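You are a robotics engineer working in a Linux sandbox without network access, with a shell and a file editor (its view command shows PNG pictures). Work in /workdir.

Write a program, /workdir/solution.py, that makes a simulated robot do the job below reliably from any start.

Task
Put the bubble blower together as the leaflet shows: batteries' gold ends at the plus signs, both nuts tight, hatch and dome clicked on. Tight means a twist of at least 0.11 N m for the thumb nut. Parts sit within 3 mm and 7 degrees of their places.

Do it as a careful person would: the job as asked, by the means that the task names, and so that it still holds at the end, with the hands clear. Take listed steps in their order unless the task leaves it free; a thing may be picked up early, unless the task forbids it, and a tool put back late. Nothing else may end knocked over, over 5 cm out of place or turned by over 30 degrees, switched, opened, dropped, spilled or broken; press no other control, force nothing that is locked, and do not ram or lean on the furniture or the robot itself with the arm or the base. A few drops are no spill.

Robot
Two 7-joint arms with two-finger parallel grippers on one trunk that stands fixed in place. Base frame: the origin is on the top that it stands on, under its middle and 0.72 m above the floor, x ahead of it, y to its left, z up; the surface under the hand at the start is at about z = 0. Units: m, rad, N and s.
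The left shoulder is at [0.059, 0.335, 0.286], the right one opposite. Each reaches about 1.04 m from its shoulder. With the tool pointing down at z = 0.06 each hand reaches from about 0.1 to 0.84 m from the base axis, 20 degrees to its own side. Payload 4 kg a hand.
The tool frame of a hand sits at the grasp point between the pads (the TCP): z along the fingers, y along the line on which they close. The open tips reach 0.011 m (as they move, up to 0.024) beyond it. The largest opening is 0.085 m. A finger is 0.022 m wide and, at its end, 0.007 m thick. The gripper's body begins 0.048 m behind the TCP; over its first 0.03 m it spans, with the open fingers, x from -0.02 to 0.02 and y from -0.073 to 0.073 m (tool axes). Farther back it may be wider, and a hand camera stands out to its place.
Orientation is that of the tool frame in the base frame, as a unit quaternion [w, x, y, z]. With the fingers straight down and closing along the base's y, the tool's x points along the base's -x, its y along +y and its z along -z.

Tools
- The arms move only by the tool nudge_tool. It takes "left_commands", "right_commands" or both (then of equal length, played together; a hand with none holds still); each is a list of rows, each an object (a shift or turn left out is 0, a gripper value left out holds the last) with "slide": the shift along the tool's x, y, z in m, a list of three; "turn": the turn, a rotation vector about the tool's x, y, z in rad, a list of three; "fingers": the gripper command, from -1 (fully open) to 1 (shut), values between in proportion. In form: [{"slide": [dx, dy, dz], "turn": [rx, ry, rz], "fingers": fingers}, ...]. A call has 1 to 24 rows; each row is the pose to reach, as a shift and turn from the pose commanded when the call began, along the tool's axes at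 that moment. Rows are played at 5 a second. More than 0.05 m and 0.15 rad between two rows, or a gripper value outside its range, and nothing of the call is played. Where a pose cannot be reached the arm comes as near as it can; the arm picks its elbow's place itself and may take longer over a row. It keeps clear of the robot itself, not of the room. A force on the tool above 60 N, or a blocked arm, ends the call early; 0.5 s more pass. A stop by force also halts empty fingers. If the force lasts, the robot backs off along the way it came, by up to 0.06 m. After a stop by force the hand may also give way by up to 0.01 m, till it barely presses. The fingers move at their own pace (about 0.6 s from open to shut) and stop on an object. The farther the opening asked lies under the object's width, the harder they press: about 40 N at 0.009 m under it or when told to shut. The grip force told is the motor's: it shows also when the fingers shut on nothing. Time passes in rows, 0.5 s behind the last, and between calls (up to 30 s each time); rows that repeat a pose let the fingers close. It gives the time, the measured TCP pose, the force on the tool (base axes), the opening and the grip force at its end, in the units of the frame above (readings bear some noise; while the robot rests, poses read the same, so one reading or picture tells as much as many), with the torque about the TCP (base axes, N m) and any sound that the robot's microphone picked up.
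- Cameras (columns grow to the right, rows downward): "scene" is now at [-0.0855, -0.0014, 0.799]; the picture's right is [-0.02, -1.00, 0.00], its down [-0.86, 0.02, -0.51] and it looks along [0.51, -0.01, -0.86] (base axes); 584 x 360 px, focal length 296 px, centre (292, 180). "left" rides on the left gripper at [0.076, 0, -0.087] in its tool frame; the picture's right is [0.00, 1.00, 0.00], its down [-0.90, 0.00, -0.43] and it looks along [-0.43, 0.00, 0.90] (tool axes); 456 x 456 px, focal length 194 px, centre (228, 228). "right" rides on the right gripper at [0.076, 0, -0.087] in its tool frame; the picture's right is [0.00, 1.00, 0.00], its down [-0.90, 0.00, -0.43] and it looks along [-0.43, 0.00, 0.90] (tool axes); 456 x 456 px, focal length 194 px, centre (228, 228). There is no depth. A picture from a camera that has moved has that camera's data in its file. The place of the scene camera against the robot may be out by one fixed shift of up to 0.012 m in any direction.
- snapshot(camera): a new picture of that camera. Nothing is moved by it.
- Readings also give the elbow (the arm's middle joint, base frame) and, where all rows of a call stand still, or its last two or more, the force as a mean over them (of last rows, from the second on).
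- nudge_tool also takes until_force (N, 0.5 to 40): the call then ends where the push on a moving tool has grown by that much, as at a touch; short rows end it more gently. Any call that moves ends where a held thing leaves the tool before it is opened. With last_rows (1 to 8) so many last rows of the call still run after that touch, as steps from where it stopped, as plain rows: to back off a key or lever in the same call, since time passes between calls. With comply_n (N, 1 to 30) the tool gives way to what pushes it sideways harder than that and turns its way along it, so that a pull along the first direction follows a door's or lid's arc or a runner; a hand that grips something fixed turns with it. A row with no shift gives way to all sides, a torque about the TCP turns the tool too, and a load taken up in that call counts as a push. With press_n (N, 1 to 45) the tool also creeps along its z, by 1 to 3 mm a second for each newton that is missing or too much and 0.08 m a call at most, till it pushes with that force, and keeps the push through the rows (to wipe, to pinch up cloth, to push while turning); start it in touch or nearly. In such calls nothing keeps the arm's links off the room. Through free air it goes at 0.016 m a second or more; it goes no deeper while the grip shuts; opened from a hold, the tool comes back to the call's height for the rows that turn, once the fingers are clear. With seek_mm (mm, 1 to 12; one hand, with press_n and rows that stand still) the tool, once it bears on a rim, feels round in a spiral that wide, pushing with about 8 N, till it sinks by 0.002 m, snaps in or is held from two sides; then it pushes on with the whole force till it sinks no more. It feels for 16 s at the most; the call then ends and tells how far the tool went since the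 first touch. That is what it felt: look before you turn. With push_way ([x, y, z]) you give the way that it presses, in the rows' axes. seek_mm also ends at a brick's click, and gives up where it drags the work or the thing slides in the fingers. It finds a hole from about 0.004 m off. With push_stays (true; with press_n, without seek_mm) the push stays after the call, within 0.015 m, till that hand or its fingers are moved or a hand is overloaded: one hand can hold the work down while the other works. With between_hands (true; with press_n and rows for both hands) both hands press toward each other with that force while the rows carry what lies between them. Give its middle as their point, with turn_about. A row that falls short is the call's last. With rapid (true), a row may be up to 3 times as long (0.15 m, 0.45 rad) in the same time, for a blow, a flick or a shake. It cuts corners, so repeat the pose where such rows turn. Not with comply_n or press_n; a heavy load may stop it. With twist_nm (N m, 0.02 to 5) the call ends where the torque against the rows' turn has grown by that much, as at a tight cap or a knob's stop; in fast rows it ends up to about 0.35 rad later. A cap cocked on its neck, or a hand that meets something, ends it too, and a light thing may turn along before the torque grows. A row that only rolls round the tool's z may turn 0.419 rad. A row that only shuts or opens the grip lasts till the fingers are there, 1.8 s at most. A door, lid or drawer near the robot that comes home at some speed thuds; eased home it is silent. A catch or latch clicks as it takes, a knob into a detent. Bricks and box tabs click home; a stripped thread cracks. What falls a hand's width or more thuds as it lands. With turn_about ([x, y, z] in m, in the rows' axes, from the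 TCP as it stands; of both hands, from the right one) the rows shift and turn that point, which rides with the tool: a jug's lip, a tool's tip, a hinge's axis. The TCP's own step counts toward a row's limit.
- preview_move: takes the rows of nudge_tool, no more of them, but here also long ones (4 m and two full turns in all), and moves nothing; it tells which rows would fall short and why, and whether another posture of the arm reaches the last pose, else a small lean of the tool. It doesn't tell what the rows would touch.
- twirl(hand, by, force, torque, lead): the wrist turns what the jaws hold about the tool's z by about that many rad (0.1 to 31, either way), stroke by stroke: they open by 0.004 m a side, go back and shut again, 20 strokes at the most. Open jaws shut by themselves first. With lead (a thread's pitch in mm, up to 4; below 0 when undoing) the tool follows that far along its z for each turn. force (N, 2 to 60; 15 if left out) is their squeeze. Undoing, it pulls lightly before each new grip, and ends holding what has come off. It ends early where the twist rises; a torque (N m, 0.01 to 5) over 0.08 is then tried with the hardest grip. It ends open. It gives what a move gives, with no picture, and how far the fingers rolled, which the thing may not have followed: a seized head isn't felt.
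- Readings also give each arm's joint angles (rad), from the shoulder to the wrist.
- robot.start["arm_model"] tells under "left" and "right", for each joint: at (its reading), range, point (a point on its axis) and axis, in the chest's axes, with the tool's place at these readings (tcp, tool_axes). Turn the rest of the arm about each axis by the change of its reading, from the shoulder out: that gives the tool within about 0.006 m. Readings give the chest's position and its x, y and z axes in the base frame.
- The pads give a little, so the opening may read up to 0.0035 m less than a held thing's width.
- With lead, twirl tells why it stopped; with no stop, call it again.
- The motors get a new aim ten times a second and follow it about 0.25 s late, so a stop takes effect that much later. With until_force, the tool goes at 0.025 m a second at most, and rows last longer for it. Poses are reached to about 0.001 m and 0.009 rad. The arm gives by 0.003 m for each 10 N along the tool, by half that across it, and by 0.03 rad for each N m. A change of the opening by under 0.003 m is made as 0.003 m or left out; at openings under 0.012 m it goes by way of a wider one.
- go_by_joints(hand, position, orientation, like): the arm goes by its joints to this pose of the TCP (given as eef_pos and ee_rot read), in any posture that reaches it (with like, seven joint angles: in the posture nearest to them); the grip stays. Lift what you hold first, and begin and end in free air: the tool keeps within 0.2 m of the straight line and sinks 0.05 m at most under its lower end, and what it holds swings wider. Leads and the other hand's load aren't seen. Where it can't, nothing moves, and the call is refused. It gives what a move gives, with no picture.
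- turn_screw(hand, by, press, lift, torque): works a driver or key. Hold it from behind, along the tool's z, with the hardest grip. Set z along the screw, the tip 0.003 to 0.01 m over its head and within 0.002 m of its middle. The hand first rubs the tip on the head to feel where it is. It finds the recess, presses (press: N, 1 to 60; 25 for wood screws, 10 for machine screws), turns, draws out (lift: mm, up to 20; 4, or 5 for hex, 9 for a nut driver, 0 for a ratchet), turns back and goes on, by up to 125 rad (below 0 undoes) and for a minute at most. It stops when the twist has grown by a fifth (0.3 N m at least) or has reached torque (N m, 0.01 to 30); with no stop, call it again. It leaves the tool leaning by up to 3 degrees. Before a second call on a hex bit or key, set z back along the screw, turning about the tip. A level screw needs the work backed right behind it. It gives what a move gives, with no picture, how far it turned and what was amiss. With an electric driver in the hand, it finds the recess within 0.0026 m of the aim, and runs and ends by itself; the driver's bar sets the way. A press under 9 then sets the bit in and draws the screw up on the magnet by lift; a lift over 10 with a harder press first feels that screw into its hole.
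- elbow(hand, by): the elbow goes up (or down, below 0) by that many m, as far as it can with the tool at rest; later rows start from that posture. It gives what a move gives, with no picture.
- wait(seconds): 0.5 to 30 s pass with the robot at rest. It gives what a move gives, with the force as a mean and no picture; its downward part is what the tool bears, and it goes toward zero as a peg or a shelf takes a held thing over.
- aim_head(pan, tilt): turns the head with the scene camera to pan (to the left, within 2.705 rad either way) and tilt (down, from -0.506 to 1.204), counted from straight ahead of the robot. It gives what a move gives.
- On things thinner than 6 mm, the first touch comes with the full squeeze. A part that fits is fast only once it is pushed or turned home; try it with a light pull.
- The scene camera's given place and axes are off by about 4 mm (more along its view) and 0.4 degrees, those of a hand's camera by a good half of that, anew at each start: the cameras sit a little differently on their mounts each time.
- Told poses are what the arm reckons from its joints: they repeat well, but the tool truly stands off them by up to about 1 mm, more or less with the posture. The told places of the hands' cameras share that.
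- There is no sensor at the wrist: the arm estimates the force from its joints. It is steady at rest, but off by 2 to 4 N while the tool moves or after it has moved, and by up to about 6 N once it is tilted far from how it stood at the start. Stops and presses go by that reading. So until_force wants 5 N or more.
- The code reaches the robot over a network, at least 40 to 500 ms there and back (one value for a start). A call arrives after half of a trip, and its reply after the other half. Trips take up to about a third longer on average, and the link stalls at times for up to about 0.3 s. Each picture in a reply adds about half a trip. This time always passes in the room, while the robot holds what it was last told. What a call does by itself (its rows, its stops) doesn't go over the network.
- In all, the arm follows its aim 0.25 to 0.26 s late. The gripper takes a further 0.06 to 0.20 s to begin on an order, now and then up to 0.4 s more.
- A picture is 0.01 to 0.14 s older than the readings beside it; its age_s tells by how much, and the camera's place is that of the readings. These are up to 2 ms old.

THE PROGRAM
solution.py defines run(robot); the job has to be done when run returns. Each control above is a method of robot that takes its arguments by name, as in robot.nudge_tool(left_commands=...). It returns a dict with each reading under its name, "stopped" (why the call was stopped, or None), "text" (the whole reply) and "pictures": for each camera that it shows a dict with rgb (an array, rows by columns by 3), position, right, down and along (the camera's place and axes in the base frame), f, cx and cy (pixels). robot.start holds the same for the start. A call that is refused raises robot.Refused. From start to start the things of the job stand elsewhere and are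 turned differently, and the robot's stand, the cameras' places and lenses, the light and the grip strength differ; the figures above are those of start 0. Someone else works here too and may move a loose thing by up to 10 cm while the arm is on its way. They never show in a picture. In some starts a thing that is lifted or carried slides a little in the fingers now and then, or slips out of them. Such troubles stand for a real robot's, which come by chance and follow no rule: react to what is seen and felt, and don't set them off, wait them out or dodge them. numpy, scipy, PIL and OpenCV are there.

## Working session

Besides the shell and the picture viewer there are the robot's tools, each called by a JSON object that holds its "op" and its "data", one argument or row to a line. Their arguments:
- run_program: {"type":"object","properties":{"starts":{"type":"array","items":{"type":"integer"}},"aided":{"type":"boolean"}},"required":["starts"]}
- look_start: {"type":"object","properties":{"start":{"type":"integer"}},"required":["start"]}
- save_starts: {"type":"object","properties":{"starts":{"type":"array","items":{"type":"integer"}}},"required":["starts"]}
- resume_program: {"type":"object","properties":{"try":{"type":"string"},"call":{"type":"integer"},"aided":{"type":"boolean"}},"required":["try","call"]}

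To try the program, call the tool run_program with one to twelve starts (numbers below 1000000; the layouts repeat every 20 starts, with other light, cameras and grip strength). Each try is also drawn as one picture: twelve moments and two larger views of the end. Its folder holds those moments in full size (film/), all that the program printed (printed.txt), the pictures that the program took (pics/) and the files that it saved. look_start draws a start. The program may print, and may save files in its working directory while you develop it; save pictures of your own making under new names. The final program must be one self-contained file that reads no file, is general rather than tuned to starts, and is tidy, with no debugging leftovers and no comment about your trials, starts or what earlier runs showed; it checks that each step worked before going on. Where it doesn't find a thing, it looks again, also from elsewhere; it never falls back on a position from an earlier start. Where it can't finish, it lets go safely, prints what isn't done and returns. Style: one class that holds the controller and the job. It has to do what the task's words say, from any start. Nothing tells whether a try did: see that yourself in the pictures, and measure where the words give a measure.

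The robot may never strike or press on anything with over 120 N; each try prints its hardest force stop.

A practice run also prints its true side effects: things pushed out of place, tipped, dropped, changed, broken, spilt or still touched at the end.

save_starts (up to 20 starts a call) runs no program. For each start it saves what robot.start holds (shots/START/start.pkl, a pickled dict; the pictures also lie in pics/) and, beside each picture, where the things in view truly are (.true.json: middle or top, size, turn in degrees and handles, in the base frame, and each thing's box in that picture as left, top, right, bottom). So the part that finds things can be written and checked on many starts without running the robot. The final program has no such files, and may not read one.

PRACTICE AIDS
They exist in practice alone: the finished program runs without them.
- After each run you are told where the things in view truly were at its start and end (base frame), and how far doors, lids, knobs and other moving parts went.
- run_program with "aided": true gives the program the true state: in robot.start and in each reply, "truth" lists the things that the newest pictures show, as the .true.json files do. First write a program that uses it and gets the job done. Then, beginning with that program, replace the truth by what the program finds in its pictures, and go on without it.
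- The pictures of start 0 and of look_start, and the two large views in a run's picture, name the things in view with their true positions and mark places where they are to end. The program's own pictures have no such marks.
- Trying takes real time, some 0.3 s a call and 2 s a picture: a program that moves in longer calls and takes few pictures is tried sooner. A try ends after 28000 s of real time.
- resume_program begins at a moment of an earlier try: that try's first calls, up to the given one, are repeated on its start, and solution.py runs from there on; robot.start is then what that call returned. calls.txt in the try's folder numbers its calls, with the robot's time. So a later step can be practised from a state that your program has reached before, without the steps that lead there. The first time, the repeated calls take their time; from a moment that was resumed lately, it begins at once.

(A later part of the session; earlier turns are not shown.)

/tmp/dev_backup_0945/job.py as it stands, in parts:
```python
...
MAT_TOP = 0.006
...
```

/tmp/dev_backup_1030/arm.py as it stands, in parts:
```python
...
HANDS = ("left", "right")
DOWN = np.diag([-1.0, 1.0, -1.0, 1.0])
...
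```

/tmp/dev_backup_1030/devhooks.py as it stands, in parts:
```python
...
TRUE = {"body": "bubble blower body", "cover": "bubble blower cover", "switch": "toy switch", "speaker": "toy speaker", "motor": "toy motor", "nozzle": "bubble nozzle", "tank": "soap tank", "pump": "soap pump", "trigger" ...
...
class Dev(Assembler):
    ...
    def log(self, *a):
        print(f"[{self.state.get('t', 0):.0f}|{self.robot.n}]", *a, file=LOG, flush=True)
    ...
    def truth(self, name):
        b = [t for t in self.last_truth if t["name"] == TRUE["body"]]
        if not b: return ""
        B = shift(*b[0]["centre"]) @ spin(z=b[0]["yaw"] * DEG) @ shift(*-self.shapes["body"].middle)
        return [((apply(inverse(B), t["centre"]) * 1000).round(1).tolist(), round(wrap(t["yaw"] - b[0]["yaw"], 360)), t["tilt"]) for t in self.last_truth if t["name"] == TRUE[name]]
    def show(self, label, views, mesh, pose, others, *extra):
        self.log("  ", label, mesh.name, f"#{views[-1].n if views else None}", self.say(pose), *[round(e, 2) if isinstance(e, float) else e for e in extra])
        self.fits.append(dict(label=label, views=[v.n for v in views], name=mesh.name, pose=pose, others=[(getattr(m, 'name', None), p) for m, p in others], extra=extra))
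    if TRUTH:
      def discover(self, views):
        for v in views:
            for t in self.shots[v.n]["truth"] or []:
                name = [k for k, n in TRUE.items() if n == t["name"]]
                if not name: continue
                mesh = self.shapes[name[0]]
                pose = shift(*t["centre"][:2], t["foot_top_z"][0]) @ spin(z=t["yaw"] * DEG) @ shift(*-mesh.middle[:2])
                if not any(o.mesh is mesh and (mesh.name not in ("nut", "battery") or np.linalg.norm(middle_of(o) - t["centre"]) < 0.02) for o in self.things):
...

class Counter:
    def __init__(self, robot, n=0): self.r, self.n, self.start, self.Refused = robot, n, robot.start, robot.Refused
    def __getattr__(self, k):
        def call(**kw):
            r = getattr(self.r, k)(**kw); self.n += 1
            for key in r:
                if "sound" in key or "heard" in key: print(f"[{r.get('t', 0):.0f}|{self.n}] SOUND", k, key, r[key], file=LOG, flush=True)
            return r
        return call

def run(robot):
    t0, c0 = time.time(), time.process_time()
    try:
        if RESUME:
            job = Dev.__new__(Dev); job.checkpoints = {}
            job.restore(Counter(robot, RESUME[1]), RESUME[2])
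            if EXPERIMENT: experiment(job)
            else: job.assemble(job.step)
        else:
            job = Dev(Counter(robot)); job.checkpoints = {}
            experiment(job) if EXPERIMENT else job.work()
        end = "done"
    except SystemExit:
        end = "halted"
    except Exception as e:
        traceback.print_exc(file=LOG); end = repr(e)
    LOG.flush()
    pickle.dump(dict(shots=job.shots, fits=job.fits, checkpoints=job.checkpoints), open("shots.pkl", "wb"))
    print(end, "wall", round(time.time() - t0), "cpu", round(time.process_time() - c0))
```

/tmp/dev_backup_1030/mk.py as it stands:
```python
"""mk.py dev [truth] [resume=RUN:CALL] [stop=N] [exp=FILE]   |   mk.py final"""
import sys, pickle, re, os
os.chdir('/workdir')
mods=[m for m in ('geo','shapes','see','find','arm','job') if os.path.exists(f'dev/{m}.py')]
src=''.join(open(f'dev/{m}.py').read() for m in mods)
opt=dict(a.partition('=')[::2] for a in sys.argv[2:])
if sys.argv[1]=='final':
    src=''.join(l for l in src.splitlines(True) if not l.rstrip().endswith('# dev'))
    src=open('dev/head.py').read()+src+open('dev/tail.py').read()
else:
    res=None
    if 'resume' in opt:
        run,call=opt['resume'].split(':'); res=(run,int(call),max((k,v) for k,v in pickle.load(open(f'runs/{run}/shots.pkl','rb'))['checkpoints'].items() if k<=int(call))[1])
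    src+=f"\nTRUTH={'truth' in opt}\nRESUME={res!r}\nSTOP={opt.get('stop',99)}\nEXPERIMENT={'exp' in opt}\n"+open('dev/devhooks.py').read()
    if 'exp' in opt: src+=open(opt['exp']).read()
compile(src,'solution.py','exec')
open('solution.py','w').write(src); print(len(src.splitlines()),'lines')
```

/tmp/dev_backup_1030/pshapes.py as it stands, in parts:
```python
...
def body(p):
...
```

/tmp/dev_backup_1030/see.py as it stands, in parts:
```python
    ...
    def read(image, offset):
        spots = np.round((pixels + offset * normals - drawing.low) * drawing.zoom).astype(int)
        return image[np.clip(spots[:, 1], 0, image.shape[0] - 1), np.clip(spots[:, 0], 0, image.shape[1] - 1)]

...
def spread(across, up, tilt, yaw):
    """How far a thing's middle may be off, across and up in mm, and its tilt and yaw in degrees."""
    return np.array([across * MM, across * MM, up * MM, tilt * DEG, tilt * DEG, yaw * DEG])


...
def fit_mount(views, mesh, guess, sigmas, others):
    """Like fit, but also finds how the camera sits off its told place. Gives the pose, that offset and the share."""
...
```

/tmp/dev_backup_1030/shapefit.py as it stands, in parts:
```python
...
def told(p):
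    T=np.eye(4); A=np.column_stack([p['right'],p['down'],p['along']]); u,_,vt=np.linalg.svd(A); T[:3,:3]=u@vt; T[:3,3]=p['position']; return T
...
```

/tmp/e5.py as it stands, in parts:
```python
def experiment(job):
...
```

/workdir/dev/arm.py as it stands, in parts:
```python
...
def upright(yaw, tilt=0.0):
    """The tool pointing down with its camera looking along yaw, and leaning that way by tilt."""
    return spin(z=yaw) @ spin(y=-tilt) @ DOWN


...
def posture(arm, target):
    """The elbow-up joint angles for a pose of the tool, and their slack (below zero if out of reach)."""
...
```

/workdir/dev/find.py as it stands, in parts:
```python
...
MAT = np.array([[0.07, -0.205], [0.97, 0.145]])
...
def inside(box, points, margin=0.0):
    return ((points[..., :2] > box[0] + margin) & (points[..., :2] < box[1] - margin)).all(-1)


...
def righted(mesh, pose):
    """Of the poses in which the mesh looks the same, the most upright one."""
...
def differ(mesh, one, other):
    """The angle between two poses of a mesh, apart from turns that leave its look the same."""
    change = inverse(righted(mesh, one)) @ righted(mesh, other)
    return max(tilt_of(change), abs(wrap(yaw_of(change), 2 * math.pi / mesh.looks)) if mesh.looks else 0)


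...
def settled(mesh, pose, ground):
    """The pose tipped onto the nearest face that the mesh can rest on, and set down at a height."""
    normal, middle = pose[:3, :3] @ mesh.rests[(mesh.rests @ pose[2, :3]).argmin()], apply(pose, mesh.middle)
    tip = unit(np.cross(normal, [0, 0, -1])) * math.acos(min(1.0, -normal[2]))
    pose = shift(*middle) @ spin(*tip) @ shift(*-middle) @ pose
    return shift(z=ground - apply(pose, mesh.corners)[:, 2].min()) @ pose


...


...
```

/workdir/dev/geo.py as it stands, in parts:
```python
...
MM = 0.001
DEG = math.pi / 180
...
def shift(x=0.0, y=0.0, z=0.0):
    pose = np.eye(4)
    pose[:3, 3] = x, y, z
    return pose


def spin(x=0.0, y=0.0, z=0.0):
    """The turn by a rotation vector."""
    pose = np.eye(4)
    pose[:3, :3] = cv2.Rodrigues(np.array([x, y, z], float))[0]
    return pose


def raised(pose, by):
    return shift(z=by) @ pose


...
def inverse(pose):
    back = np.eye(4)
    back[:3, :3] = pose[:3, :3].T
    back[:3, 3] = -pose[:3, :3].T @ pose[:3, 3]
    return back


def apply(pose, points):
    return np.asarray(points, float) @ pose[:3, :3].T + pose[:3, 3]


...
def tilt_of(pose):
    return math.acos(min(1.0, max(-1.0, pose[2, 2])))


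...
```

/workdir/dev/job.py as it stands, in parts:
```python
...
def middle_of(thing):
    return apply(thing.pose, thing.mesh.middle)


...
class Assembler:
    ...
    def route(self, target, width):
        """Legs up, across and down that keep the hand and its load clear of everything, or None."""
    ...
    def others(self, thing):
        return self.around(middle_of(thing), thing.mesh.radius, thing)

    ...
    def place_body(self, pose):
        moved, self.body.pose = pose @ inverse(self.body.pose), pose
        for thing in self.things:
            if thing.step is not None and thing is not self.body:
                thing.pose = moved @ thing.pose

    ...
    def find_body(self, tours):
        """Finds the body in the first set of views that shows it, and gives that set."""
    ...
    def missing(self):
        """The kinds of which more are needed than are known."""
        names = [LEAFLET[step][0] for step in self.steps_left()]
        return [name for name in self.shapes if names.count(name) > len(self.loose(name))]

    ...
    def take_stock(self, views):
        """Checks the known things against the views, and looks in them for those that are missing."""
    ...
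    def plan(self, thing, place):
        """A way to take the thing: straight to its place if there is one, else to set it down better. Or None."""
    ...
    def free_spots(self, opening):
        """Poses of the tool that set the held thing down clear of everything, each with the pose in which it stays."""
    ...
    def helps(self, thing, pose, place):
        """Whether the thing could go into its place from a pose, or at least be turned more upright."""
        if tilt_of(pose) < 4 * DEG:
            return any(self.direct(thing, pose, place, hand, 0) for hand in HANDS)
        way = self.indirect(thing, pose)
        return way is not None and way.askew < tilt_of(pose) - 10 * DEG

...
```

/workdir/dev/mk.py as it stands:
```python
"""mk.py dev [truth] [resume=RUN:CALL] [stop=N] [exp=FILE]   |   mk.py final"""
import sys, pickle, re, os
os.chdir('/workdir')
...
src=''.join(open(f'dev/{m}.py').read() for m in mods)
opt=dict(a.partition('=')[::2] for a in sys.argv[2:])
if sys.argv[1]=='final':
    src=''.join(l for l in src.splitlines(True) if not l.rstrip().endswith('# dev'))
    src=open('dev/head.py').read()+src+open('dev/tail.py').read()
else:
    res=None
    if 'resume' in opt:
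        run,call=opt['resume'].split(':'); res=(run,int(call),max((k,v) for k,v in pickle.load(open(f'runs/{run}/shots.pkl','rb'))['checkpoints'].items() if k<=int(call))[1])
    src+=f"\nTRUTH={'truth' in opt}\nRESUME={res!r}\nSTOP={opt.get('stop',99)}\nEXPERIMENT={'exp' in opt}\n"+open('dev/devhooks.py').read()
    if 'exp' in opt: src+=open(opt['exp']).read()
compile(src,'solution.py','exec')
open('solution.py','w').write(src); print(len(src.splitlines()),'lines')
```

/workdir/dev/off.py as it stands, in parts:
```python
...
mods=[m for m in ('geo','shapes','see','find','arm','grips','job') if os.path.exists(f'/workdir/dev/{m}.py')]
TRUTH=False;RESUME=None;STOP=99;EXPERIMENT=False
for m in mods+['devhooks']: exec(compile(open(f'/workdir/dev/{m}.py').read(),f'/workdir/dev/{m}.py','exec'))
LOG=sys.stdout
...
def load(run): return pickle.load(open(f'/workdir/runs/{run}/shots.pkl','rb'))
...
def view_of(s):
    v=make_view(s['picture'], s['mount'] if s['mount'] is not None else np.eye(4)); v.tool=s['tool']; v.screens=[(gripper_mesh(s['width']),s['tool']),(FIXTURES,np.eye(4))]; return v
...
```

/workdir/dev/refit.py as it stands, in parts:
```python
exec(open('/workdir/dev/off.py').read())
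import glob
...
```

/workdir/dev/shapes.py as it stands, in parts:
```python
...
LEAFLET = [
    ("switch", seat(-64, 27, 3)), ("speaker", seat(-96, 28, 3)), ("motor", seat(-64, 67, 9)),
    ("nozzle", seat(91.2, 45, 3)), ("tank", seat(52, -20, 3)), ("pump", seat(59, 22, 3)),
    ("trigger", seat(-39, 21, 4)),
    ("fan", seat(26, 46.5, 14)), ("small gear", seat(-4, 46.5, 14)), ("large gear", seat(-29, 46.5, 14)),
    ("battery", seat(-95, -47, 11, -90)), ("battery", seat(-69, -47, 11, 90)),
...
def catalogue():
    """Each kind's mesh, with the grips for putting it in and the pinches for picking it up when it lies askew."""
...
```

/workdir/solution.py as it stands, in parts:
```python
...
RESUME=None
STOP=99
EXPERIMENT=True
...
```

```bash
        """Turns the nut between the fingers. Tells whether its twist rose to the torque."""
        self.note(self.robot.twirl(hand=self.hand, by=by, force=15, torque=torque, lead=math.copysign(THREAD_PITCH, by)))
        self.log("twirl", by, torque, self.extra(), self.state["stopped"], self.say(self.tool))  # dev
        return "rose to the torque" in str(self.state["stopped"])

    def tighten(self):
        """Runs the held nut down until it is snug, then tightens it by short turns. Tells whether it is tight."""
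        self.load, turned, torque = None, 0.0, SNUG
        for _ in range(12):
            heading = yaw_of(self.body.pose)
            risen = self.twirl(31 if torque == SNUG else 0.4, torque)
            turned += self.state["fingers rolled"]
            view = self.look()
            if not self.refit_body([view], spread(3, 0.5, 0.15, 3)):
                self.find_body([[view]])
            if risen and turned < 3 * 2 * math.pi:
                self.twirl(-turned - math.pi, TIGHT)
                break
            if risen and torque > SNUG:
                return True
            dragged = abs(wrap(yaw_of(self.body.pose) - heading)) > 8 * DEG
            torque = TIGHT if risen else JUST_TIGHT if dragged else SNUG
        return False

    def click(self):
        """Pushes the held part home and eases off again. Tells whether it snapped in."""
        for push in (20, 30):
            if self.load and "snap" not in self.heard:
                self.glide(raised(self.tool, -0.02), 0.001, until_force=push)
                self.log("click", self.heard, self.state["stopped"], self.say(self.tool), self.state[self.hand + "_contact_force"])  # dev
                self.glide(raised(self.tool, max(0.0, self.state[self.hand + "_contact_force"][2] - 3) * GIVE), 0.003)
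                self.log("eased", self.say(self.tool), self.state[self.hand + "_contact_force"])  # dev
        return "snap" in self.heard

    def install(self, step):
        """One attempt to bring a part nearer to being in its place. What goes wrong leaves the part loose or lost."""
        name, place = LEAFLET[step]
        ways = ((thing, self.plan(thing, place)) for thing in self.loose(name))
        thing, way = next(((thing, way) for thing, way in ways if way), (self.loose(name)[0], None))
        self.log("==", name, way and (way.hand, round(way.cost, 1), "direct" if way.goal is not None else f"PINCH to {way.askew / DEG:.0f}", way.gap, self.say(thing.pose @ way.hold)))  # dev
        if way:
            self.use(way.hand)
            if way.hand not in self.mounts:
                self.calibrate()
        else:
            self.shunned = []
        if not way or not self.take(thing, way):
            return self.lose(thing)
        if way.goal is None or not self.insert(way.goal):
            return self.put_down(place) if self.load else None
        opening = self.load.opening
        fast = self.tighten() if name == "nut" else step > COVER_STEP and self.click()
        self.let_go(max(opening, self.width))
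        thing.pose, thing.step = self.body.pose @ way.goal, step
        self.log("placed", name, fast, self.truth(name))  # dev
        if not fast:
            self.verify(thing)

    def verify(self, thing):
        """Looks from two sides whether a part that was let go is in its place."""
        step, views = thing.step, [self.look()] + self.circle(middle_of(thing), 1)
        self.refit_body(views)
        self.confirm(thing, views)
        self.log("verified", thing.mesh.name, thing.step, self.truth(thing.mesh.name))  # dev
        if step > COVER_STEP:
            thing.step = step if thing.mesh.name != "nut" and self.sits(thing, step, 1.2 * MM) else None

    # ------------------------------------------------------------ the whole job

    def assemble(self):
        tries, reviewed = [0] * len(LEAFLET), False
        while self.steps_left():
            step = self.steps_left()[0]
            name = LEAFLET[step][0]
            self.checkpoint(step)  # dev
            tries[step] += 1
            if tries[step] > MOST_TRIES:
                raise RuntimeError(f"the {name} does not go into its place")
            if step > COVER_STEP > self.body.step:
                self.body.mesh, self.body.step = self.shapes["closed toy"], COVER_STEP
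                self.things = [thing for thing in self.things if thing.step is None or thing is self.body]
            if self.leads or not self.loose(name):
                self.seek()
            elif step == COVER_STEP and not reviewed:
                self.take_stock(self.circle(middle_of(self.body)))
                reviewed = True
            else:
                self.install(step)
                reviewed = False

    def work(self):
        self.use("right")
        views = self.find_body(self.tours())
        self.things.append(self.body)
        self.discover(views, ["cover"])
        self.calibrate()
        for view in views:
            view.camera = view.told @ self.mounts[self.hand]
        self.take_stock(views)
        self.assemble()

    def withdraw(self):
        """Lowers whatever the hand still holds until it touches, lets go, and moves the hand clear."""
        if self.load:
            self.glide(raised(self.tool, -self.foot_at(self.tool, self.width)), 0.004, until_force=6)
            self.let_go(self.width + 0.01)
        self.park()

    def run(self):
        for stage in (self.work, self.withdraw):
            try:
                stage()
            except (RuntimeError, self.robot.Refused) as trouble:
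                self.trace()  # dev
                print("Stopped:", trouble)
        left = ", ".join(LEAFLET[step][0] for step in self.steps_left())
        print(f"Not done: {left}." if left else "The bubble blower is put together.")
E
python - <<'E'
def sub(path, a, b, count=1):
    s=open(path).read(); assert a in s, (path,a); open(path,'w').write(s.replace(a,b,count))
import os; os.chdir('/workdir')
sub('dev/find.py','''def best_views(views, point, radius, count=4):
    """The views that show all of a ball best."""''','''def best_views(views, point, radius, count=4, least=0.0):
    """The views that show all of a ball best, from 0 (far off or hidden) to 1."""''')
sub('dev/find.py','''if shown[k] > 0.3 * shown.max() > 0]''','''if shown[k] > max(least, 0.3 * shown.max())]''')
sub('dev/find.py','''def refine(''','''def rested(mesh, pose):
    """The pose made exactly level on the mat or the table if it is nearly so."""
    pose = righted(mesh, pose)
    level = righted(mesh, settled(mesh, pose, MAT_TOP * inside(MAT, apply(pose, mesh.middle))))
    return level if np.abs(apply(level, mesh.corners) - apply(pose, mesh.corners)).max() < 2 * MM else pose


def refine(''')
s=open('dev/find.py').read()
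s=s[:s.index('def locate_shell')]+'''def stencil(outline, mesh, yaw, border):
    """A filter that answers to an area with this outline (mm), in a mesh that is turned by yaw about its middle."""
    half = math.ceil(mesh.radius / TILE) + 3
    outline = np.rint(16 * ((outline * MM - mesh.middle[:2]) @ spin(z=yaw)[:2, :2].T / TILE + half))
    shape = cv2.fillPoly(np.zeros((2 * half + 1,) * 2, np.float32), [outline.astype(np.int32)], 1, shift=4)
    return (2 * shape - widen(shape, border)) / shape.sum()


def locate_shell(views, mesh, heights):
    """Poses of the body, the cover or both, near one of the heights, that fit a blue area and the cover's white boss."""
    blues = [np.maximum(likeness(view, BLUE), likeness(view, SKY)) * (1 - view.plain) for view in views]
    whites, yaws, found = [likeness(view, WHITE) for view in views], np.arange(0, 360, 5) * DEG, []
    for height in heights if views else []:
        grid = level_grid(height + 16 * MM)
        layers = [(chart(views, blues, grid), OUTLINE, 4)]
        if mesh.name != "body":
            layers.append((chart(views, whites, level_grid(height + mesh.box[1, 2] - 8 * MM)), ring(19, 16, *PEG), 2))
        scores = np.array([sum(cv2.filter2D(layer.astype(np.float32), -1, stencil(outline, mesh, yaw, border),
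                                            borderType=cv2.BORDER_CONSTANT) for layer, outline, border in layers)
                           for yaw in yaws])
        for _ in range(3):
            turn, row, column = np.unravel_index(scores.argmax(), scores.shape)
            spot = grid[row, column]
            near = best_views(views, spot, 0.03, 3)
            if scores.max() > 0.2 and near:
                guess = shift(*spot[:2], height) @ spin(z=yaws[turn]) @ shift(*-mesh.middle[:2])
                sigmas = spread(6, 2, 1, 4) if height == MAT_TOP else spread(6, 8, 6, 4)
                pose, share = fit(near, mesh, guess, sigmas, (), COARSE[:1] * 2 + COARSE)
                found.append(Bag(mesh=mesh, pose=pose, share=share, score=judge(near, mesh, pose, ())))
            alike = np.abs(wrap(yaws - yaws[turn]))[:, None, None] < 20 * DEG
            scores[alike & (np.linalg.norm(grid - spot, axis=-1) < 0.05)] = 0
    return found
'''
# measure lazily, whenever a view's colours are first asked for
s=s.replace('''    if not hasattr(view, "bench"):
        measure(view)
''','''    measure(view)
''')
s=s.replace('''    tones = view.tones
    floor''','''    if hasattr(view, "bench"):
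        return
    tones = view.tones
    floor''')
s=s.replace('''    probes = point + np.column_stack''','''    for view in views:
        measure(view)
    probes = point + np.column_stack''')
open('dev/find.py','w').write(s)
sub('dev/shapes.py','''def kind(looks, seats, depth, grips, pinches, rolls=1, count=1):
    """How often its look and its seat repeat in a turn about z (0: round), and its look about x; how deep it goes in."""
    return Bag(looks=looks, seats=seats, depth=depth * MM, grips=grips, pinches=pinches, rolls=rolls, count=count)''',
'''def kind(looks, seats, depth, grips, pinches, rolls=1, proud=0):
    """How often its look and its seat repeat in a turn about z (0: round), and its look about x; how deep it goes
    in, and how much of that is left until it is fastened."""
    return Bag(looks=looks, seats=seats, depth=depth * MM, grips=grips, pinches=pinches, rolls=rolls, proud=proud * MM)''')
sub('dev/shapes.py',", rolls=0, count=2)",", rolls=0)")
sub('dev/shapes.py',"(9, 9, 7.4))], count=2)","(9, 9, 7.4))], proud=5)")
sub('dev/shapes.py',"[round_pinch(32.8, 0, 9)])","[round_pinch(32.8, 0, 9)], proud=4)")
sub('dev/shapes.py',"box_pinches(48, 64, 5, 7))","box_pinches(48, 64, 5, 7), proud=2)")
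E
grep -h -E "insert .*" runs/01[45]*/log.txt runs/019*/log.txt | tail -12 | cut -c1-200; grep -h -B2 "click {" runs/019*/log.txt | cut -c1-200
```

```text
[387|258] insert [0. 0.] [-0.2  0.8  3.9] yaw -0.1 tilt 0.2 [-0.1, 0.7, -1.0] tool [-0.28 -0.7   0.18]
[508|333] insert [0. 0.] [-0.2 -0.1  4. ] yaw 0.0 tilt 0.2 [0.2, 2.3, -1.7] tool [-0.06  0.07  0.05]
[387|258] insert [0. 0.] [-1.3  0.4  3.6] yaw 0.2 tilt 0.3 [-0.6, 2.7, -2.0] tool [-0.19 -0.21  0.41]
[412|276] insert [0. 0.] [-0.6  0.4  3.6] yaw -0.0 tilt 0.2 [-0.5, 2.4, 0.2] tool [ 0.55 -0.29  0.24]
[446|296] insert [0. 0.] [ 0.6 -0.5  0.9] yaw 0.1 tilt 0.3 [1.1, 1.9, 0.7] tool [ 0.25  0.36 -0.95]
[492|319] insert [0. 0.] [0.2 0.6 3.3] yaw 0.0 tilt 0.3 [-0.9, 0.9, 2.1] tool [ 0.56  0.33 -3.3 ]
[548|354] insert [0. 0.] [-0.5  0.3  5.5] yaw -0.1 tilt 0.2 [0.4, 0.8, -1.5] tool [ 0.47 -0.55 -5.5 ]
head pan, tilt: [0.106, 1.026]
heard: snap
[495|320] click {'heard': 'snap'} None [533.8  84.1  82.3] yaw -86.3 tilt 0.4 [-5.1, -3.0, 21.0]
--
head pan, tilt: [0.106, 1.026]
heard: snap
[552|355] click {'heard': 'snap'} None [580.1  -5.4  70. ] yaw 153.0 tilt 0.1 [-5.6, 0.5, 14.0]
```

```bash
cd /workdir && sed -i 's/\[round_pinch(32.8, 0, 9)\], proud=4)/[round_pinch(32.8, 0, 9)], proud=3)/; s/box_pinches(48, 64, 5, 7), proud=2)/box_pinches(48, 64, 5, 7), proud=4)/' dev/shapes.py && python - <<'E'
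s=open('/workdir/dev/devhooks.py').read()
a=s.index('    if TRUTH:'); b=s.index('class Counter')
s=s[:a]+'''    def found(self, find, finds, views):
        c = middle_of(find)
        T = [t for v in views for t in self.shots[v.n]["truth"] or [] if t["name"] == TRUE[find.mesh.name]]
        t = min(T, key=lambda t: np.linalg.norm(c - t["centre"]), default=None)
        rest = sorted(((round(f.score), round(tilt_of(f.pose) / DEG)) for f in finds if f.mesh is find.mesh and f is not find and np.linalg.norm(middle_of(f) - c) < 0.015 and differ(f.mesh, f.pose, find.pose) > 0.4), reverse=True)[:2]
        self.show("found", best_views(views, c, 0.02), find.mesh, find.pose, self.others(find), find.share, round(find.score), rest, find.step, t and f"err {((c - t['centre']) * 1000).round(1)} true tilt {t['tilt']} yaw {t['yaw']}")
    def trace(self):
        traceback.print_exc(file=LOG)
    def snap(self):
        keep = {k: v for k, v in vars(self).items() if k not in ("robot", "shapes", "things", "body", "load", "state", "checkpoints", "shots", "fits")}
        return pickle.dumps(dict(things=[(t.mesh.name, {k: v for k, v in vars(t).items() if k != 'mesh'}) for t in self.things], vars=keep, state={k: v for k, v in self.state.items() if k != "pictures"}))
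    def restore(self, robot, blob):
        c = pickle.loads(blob)
        self.robot, self.shapes, self.load, self.state = robot, catalogue(), None, c["state"]
        vars(self).update(c["vars"])
        self.things = [Bag(mesh=self.shapes[n], **v) for n, v in c["things"]]
        self.body = [t for t in self.things if t.mesh.name in ("body", "closed toy")][0]
    def checkpoint(self, step):
        self.checkpoints[self.robot.n] = self.snap()
        self.log("CHECKPOINT", step, LEAFLET[step][0], "cpu", round(time.process_time()))
        if step >= STOP: raise SystemExit
        if time.time() - self.saved > 120: self.save()
    saved = 0
    def save(self):
        self.saved = time.time()
        pickle.dump(dict(shots=self.shots, fits=self.fits, checkpoints=self.checkpoints), open("shots.pkl", "wb"))
    if QUICK:
      def tighten(self):
        self.load = None
        return True

'''+s[b:]
a=s.index('def run(robot)')
s=s[:a]+'''def run(robot):
    t0, c0 = time.time(), time.process_time()
    try:
        if RESUME:
            job = Dev.__new__(Dev); job.checkpoints = {}
            job.restore(Counter(robot, RESUME[1]), RESUME[2])
            job.work = job.assemble
        else:
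            job = Dev(Counter(robot)); job.checkpoints = {}
        if EXPERIMENT: job.work = lambda: experiment(job)
        job.run()
        end = "end"
    except SystemExit:
        end = "halted"
    except Exception as e:
        traceback.print_exc(file=LOG); end = repr(e)
    LOG.flush()
    job.save()
    print(end, "sim", round(job.state["t"]), "wall", round(time.time() - t0), "cpu", round(time.process_time() - c0))
'''
s=s.replace("if time.time() - self.saved > 120: self.save()\n    saved = 0\n    def save(self):\n        self.saved = time.time()\n","pass\n    def save(self):\n")
s=s.replace('''B = shift(*b[0]["centre"]) @ spin(z=b[0]["yaw"] * DEG) @ shift(*-self.shapes["body"].middle)''','''B = shift(*b[0]["centre"]) @ spin(z=b[0]["yaw"] * DEG) @ shift(*-self.shapes["body"].middle)''')
s=s.replace('''f"#{views[-1].n if views else None}"''','''f"#{views[-1].n if views else None}/{len(views)}"''')
open('/workdir/dev/devhooks.py','w').write(s)
s=open('/workdir/dev/mk.py').read()
s=s.replace("TRUTH={'truth' in opt}","QUICK={'quick' in opt}")
open('/workdir/dev/mk.py','w').write(s)
s=open('/workdir/dev/off.py').read()
s=s.replace("TRUTH=False","QUICK=False")
open('/workdir/dev/off.py','w').write(s)
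E
cat > /tmp/g1.py <<'E'
# offline: initial discovery through the real methods
exec(open('/workdir/dev/off.py').read())
import io
def fresh(st):
    S=pickle.load(open(f'/workdir/shots/{st%20}/start.pkl','rb')); S.setdefault('stopped',None)
    j=Dev(Bag(start=S,n=0)); j.hand='right'; j.shots=[]; j.fits=[]; return j
if __name__=='__main__':
  for st in map(int,sys.argv[1:]):
    D=load(f'023_start{st}'); j=fresh(st); j.shots=D['shots']; t0=time.time()
    views=[view_of(s) for s in D['shots'][1:]]
    for k,v in enumerate(views): v.n=k+1
    j.find_body([views]); j.things.append(j.body); j.discover(views,['cover'])
    near=best_views(views,middle_of(j.body),0.04,5)
    pose,mount,share=fit_mount(near,j.body.mesh,raised(j.body.pose,MAT_TOP-j.body.pose[2,3]),spread(4,0.3,0.1,2),[])
    j.place_body(pose)
    for v in views: v.camera=v.told@mount
    j.take_stock(views); print(st,j.missing(),time.time()-t0)
    pickle.dump(j.snap(),open(f'/tmp/job{st}.pkl','wb'))
E
python /tmp/g1.py 107 2>&1 | cut -c1-200
```

```text
[0|0] find body ('[512.   46.8   7.1] yaw 180.0 tilt 0.3', 0.74)
[0|0]    found cover #6/4 [810.   79.8   6. ] yaw 103.0 tilt 0.0 0.77 4746 [] None err [ 0.5  0.6 -0.2] true tilt 0 yaw 103.0
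[0|0]    body body #6/2 [511.5  46.7   6. ] yaw 179.9 tilt 0.1 0.74 [-0.  0. -0.] yaw -0.0 tilt 0.0
[0|0]    confirm cover #4/2 [810.   79.6   6.2] yaw 102.9 tilt 0.5 0.77 0.9115388 [-0.2 -0.   0.2] yaw -0.0 tilt 0.5
[0|0]    found hatch #9/2 [164.2 -41.5   6. ] yaw 90.0 tilt 0.0 0.79 773 [(689, 179), (571, 178)] None err [-0.8  0.5 -0.2] true tilt 0 yaw -90.0
[0|0]    found tank #8/4 [269.8  51.8   6. ] yaw 66.0 tilt 0.0 0.76 396 [(351, 0), (305, 180)] None err [-0.2  0.8 -0.8] true tilt 0 yaw -114.0
[0|0]    found fan #10/2 [329.9  38.7   6.1] yaw -179.9 tilt 0.0 0.71 386 [(188, 180), (187, 180)] None err [-0.1  0.7 -0.4] true tilt 0 yaw 180.0
[0|0]    found nozzle #8/4 [257.6 -59.1   6. ] yaw 89.6 tilt 1.3 0.79 376 [(259, 89), (232, 0)] None err [-0.3  0.6 -0.2] true tilt 0 yaw 90.0
[0|0]    found nut #8/3 [ 229.4 -107.5    6.1] yaw -115.6 tilt 0.0 0.79 209 [(190, 180), (190, 180)] None err [-0.6  0.5 -0.6] true tilt 0 yaw 64.0
[0|0]    found switch #9/2 [110.1 153.9   6. ] yaw 46.7 tilt 90.0 0.71 190 [(177, 90), (176, 90)] None err [-0.7  0.7 -0. ] true tilt 90 yaw -42.0
[0|0]    found large gear #8/4 [340.9 147.9   3.3] yaw 80.8 tilt 19.1 0.73 182 [(75, 180), (75, 180)] None err [-0.1  0.6 -1.7] true tilt 18 yaw 143.0
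[0|0]    found dome #10/4 [ 606.2 -139.7    2.7] yaw 60.1 tilt 0.3 0.65 173 [(107, 180), (71, 180)] None None
[0|0]    found nut #10/1 [ 296.7 -148.3    6.1] yaw -114.6 tilt 0.0 0.78 153 [(137, 180), (137, 180)] None err [-0.3  0.7 -0.6] true tilt 0 yaw -54.0
[0|0]    found small gear #8/3 [229.6 108.2   6.1] yaw -6.1 tilt 0.0 0.71 152 [(75, 115), (57, 180)] None err [-0.4  1.2 -0.4] true tilt 0 yaw -97.0
[0|0]    found pump #8/4 [262.6 152.2   2.9] yaw -111.5 tilt 26.8 0.75 151 [(118, 118), (103, 152)] None err [-0.1  0.7 -1.2] true tilt 27 yaw -112.0
[0|0]    found battery #1/4 [757.2 -86.2   3.3] yaw -179.5 tilt 0.1 0.71 135 [(42, 0), (37, 0)] None err [ 2.2 -0.2 -2.7] true tilt 9 yaw 180.0
[0|0]    found battery #5/4 [841.6 -86.1   5.9] yaw -179.9 tilt 0.0 0.73 121 [(38, 0), (38, 0)] None err [ 1.6 -0.1 -0.1] true tilt 9 yaw 180.0
[0|0]    found trigger #9/2 [128.5  35.8   6.1] yaw -170.3 tilt 0.1 0.79 157 [(54, 0), (52, 146)] None err [-0.8  1.3 -0.5] true tilt 0 yaw -170.0
[0|0]    found motor #8/4 [346.6 -56.9   6. ] yaw -94.4 tilt 0.0 0.71 113 [(56, 89), (54, 89)] None err [-0.5  0.8 -0.4] true tilt 0 yaw -95.0
[0|0]    found speaker #8/3 [343.1  93.6   6. ] yaw 120.6 tilt 0.0 0.74 99 [(36, 180), (35, 180)] None err [ 0.1  0.6 -0.6] true tilt 0 yaw 58.0
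107 [] 51.45174050331116
```

```bash
cd /workdir && python - <<'E'
def sub(path, a, b, count=1):
    s=open(path).read(); assert a in s, (path,a); open(path,'w').write(s.replace(a,b,count))
sub('dev/find.py','''    """The pose made exactly level on the mat or the table if it is nearly so."""
    pose = righted(mesh, pose)
    level = righted(mesh, settled(mesh, pose, MAT_TOP * inside(MAT, apply(pose, mesh.middle))))
    return level if np.abs(apply(level, mesh.corners) - apply(pose, mesh.corners)).max() < 2 * MM else pose
''','''    """The pose made exactly level on the mat or the table if it is nearly so, or seems to be sunk into them."""
    pose = righted(mesh, pose)
    level = righted(mesh, settled(mesh, pose, MAT_TOP * inside(MAT, apply(pose, mesh.middle))))
    gaps = (apply(pose, mesh.corners) - apply(level, mesh.corners))[:, 2]
    return level if np.ptp(gaps) < 2.5 * MM and -5 * MM < gaps.mean() < 2 * MM else pose
''')
E
cat > /tmp/g2.py <<'E'
exec(open('/tmp/g1.py').read().split("if __name__")[0])
def jb(st):
    j=Dev.__new__(Dev); j.restore(Bag(n=0),pickle.load(open(f'/tmp/job{st}.pkl','rb')))
    for h in HANDS:
        side=1 if h=='left' else -1
        T=shift(0.48,0.55*side,0.36)@upright(side*40*DEG) if h=='left' else shift(0.4,0,0.1)@upright(0)
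        j.state[h+'_joint angles']=posture(j.arms[h],T)[0].tolist(); j.tools[h]=T
    return j
def rescue(j,thing,verbose=True):
    """follows the planner's steps; returns number of regrips or -1"""
    place=[p for n,p in LEAFLET if n==thing.mesh.name][0]; out=[]
    for k in range(5):
        t0=time.time(); way=j.plan(thing,place); t1=time.time()
        if not way: out.append('NO PLAN %.1fs'%(t1-t0)); return -1,out
        if way.goal is not None: out.append(f'direct {way.hand} {way.cost:.1f} {t1-t0:.1f}s'); return k,out
        if way.hand!=j.hand:
            side=1 if j.hand=='left' else -1; T=shift(0.48,0.55*side,0.36)@upright(side*40*DEG)
            j.state[j.hand+'_joint angles']=posture(j.arms[j.hand],T)[0].tolist(); j.tools[j.hand]=T; j.hand=way.hand
        tool=thing.pose@way.hold; j.tools[j.hand]=tool; j.state[j.hand+'_joint angles']=posture(j.arms[j.hand],tool)[0].tolist(); j.state[j.hand+'_width']=way.width
        j.load=Bag(thing=thing,pose=inverse(way.hold),width=way.width)
        spots=list(itertools.islice(j.free_spots(way.width+0.018),20)); n=0; ok=None
        for s in spots:
            n+=1
            if j.helps(thing,s[1],place): ok=s; break
        s=ok or (spots and spots[0])
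        if not s: out.append('NO SPOT'); j.load=None; return -1,out
        r=j.route(raised(s[0],0.014),way.width)
        held=s[0]@j.load.pose
        out.append(f'{way.hand[0]} w{way.width*1000:.0f} gap{way.gap*1000:.0f} lean {tilt_of(tool@DOWN)/DEG:.0f}->{tilt_of(s[0]@DOWN)/DEG:.0f} rel {tilt_of(righted(thing.mesh,held))/DEG:.0f} drop {(apply(held,thing.mesh.corners)[:,2].min()-MAT_TOP*inside(MAT,held[:3,3]))*1000:.0f} rest {tilt_of(s[1])/DEG:.0f} c{way.cost:.0f} {t1-t0:.0f}+{time.time()-t1:.0f}s'+('' if ok else ' UNHELPFUL')+('' if r else ' NOROUTE'))
        j.load=None; thing.pose=s[1]
    return -1,out
if __name__=='__main__':
    j=jb(int(sys.argv[1]))
    for t in list(j.things[1:]):
        p=t.pose; t.pose=rested(t.mesh,p); print(t.mesh.name,round(tilt_of(p)/DEG),*rescue(j,t)); t.pose=p
E
python /tmp/g2.py 107 2>&1 | cut -c1-250
```

```text
cover 0 0 ['direct left 8.7 0.0s']
hatch 0 0 ['direct right 1.9 0.1s']
tank 0 0 ['direct right 2.6 0.1s']
fan 0 0 ['direct right 1.4 0.6s']
nozzle 1 0 ['direct right 3.5 0.1s']
nut 0 0 ['direct right 1.7 0.2s']
switch 90 1 ['r w20 gap14 lean 45->45 rel 0 drop -0 rest 0 c9 0+1s', 'direct right 2.4 0.2s']
large gear 19 1 ['r w12 gap14 lean 15->3 rel 1 drop -0 rest 0 c6 2+0s', 'direct right 1.4 0.3s']
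dome 0 0 ['direct right 0.8 0.2s']
nut 0 0 ['direct right 1.5 0.2s']
small gear 0 0 ['direct right 1.3 0.4s']
pump 27 1 ['r w16 gap14 lean 15->12 rel 0 drop -0 rest 0 c3 0+0s', 'direct right 2.2 0.2s']
battery 0 0 ['direct left 9.5 0.1s']
battery 0 0 ['direct left 10.6 0.1s']
trigger 0 0 ['direct right 2.2 0.6s']
motor 0 0 ['direct right 3.0 0.1s']
speaker 0 0 ['direct right 2.6 0.5s']
```

```bash
cd /workdir; ls -la dev; wc -l dev/*.py; cat dev/mk.py; cat dev/lg.sh
```

```text
total 260
drwxr-xr-x 2 agent agent  4096 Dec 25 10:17 .
drwxr-xr-x 7 agent agent  4096 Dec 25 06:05 ..
-rw-r--r-- 1 agent agent  7717 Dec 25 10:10 arm.py
-rw-r--r-- 1 agent agent  1455 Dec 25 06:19 ba0.py
-rw-r--r-- 1 agent agent  5492 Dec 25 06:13 base.py
-rw-r--r-- 1 agent agent  6490 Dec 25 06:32 body.pkl
-rw-r--r-- 1 agent agent  8759 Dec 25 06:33 body2.pkl
-rw-r--r-- 1 agent agent  9030 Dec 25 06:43 body3.pkl
-rw-r--r-- 1 agent agent   709 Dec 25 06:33 c_cover.py
-rw-r--r-- 1 agent agent  1024 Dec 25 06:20 comp.py
-rw-r--r-- 1 agent agent  5345 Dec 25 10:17 devhooks.py
-rw-r--r-- 1 agent agent   908 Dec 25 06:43 f_body.py
-rw-r--r-- 1 agent agent  1293 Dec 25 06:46 f_fing.py
-rw-r--r-- 1 agent agent  2293 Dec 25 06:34 f_parts.py
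-rw-r--r-- 1 agent agent 20051 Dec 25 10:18 find.py
-rw-r--r-- 1 agent agent  6146 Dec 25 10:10 geo.py
-rw-r--r-- 1 agent agent  3882 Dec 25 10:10 grips.py
-rw-r--r-- 1 agent agent 41497 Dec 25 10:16 job.py
-rwxr-xr-x 1 agent agent   252 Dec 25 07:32 lg.sh
-rw-r--r-- 1 agent agent   176 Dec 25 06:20 m004.npy
-rw-r--r-- 1 agent agent  1028 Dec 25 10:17 mk.py
-rw-r--r-- 1 agent agent  2232 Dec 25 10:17 off.py
-rw-r--r-- 1 agent agent  1724 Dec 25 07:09 ov.py
-rw-r--r-- 1 agent agent  8743 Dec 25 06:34 pshapes.py
-rw-r--r-- 1 agent agent  2257 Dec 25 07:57 refit.py
-rw-r--r-- 1 agent agent 12938 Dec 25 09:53 see.py
-rw-r--r-- 1 agent agent  3844 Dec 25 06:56 shapefit.py
-rw-r--r-- 1 agent agent 11995 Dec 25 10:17 shapes.py
-rw-r--r-- 1 agent agent   639 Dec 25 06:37 t0.py
-rw-r--r-- 1 agent agent   965 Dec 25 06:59 t1.py
-rw-r--r-- 1 agent agent  1810 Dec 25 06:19 util.py
-rw-r--r-- 1 agent agent  4492 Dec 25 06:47 x1.py
-rw-r--r-- 1 agent agent  4737 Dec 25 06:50 x2.py
   162 dev/arm.py
    27 dev/ba0.py
   123 dev/base.py
    12 dev/c_cover.py
    21 dev/comp.py
    84 dev/devhooks.py
    13 dev/f_body.py
    23 dev/f_fing.py
    31 dev/f_parts.py
   366 dev/find.py
   167 dev/geo.py
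    66 dev/grips.py
   760 dev/job.py
    17 dev/mk.py
    34 dev/off.py
    29 dev/ov.py
    79 dev/pshapes.py
    35 dev/refit.py
   246 dev/see.py
    58 dev/shapefit.py
   203 dev/shapes.py
    14 dev/t0.py
    20 dev/t1.py
    32 dev/util.py
    79 dev/x1.py
    85 dev/x2.py
  2786 total
"""mk.py dev [truth] [resume=RUN:CALL] [stop=N] [exp=FILE]   |   mk.py final"""
import sys, pickle, re, os
os.chdir('/workdir')
mods=[m for m in ('geo','shapes','see','find','arm','grips','job') if os.path.exists(f'dev/{m}.py')]
src=''.join(open(f'dev/{m}.py').read() for m in mods)
opt=dict(a.partition('=')[::2] for a in sys.argv[2:])
if sys.argv[1]=='final':
    src=''.join(l for l in src.splitlines(True) if not l.rstrip().endswith('# dev'))
    src=open('dev/head.py').read()+src+open('dev/tail.py').read()
else:
    res=None
    if 'resume' in opt:
        run,call=opt['resume'].split(':'); res=(run,int(call),max((k,v) for k,v in pickle.load(open(f'runs/{run}/shots.pkl','rb'))['checkpoints'].items() if k<=int(call))[1])
    src+=f"\nQUICK={'quick' in opt}\nRESUME={res!r}\nSTOP={opt.get('stop',99)}\nEXPERIMENT={'exp' in opt}\n"+open('dev/devhooks.py').read()
    if 'exp' in opt: src+=open(opt['exp']).read()
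compile(src,'solution.py','exec')
open('solution.py','w').write(src); print(len(src.splitlines()),'lines')
#!/bin/bash
# lg.sh RUN [pattern]
grep -E "${2:-.}" /workdir/runs/$1/log.txt | sed 's/; the commanded pose.*//; s/stopped stopped in/STOP/; s/the force on the tool changed by as much as was asked/force/; s/np.float64//g; s/  */ /g' | cut -c1-${3:-190}
```

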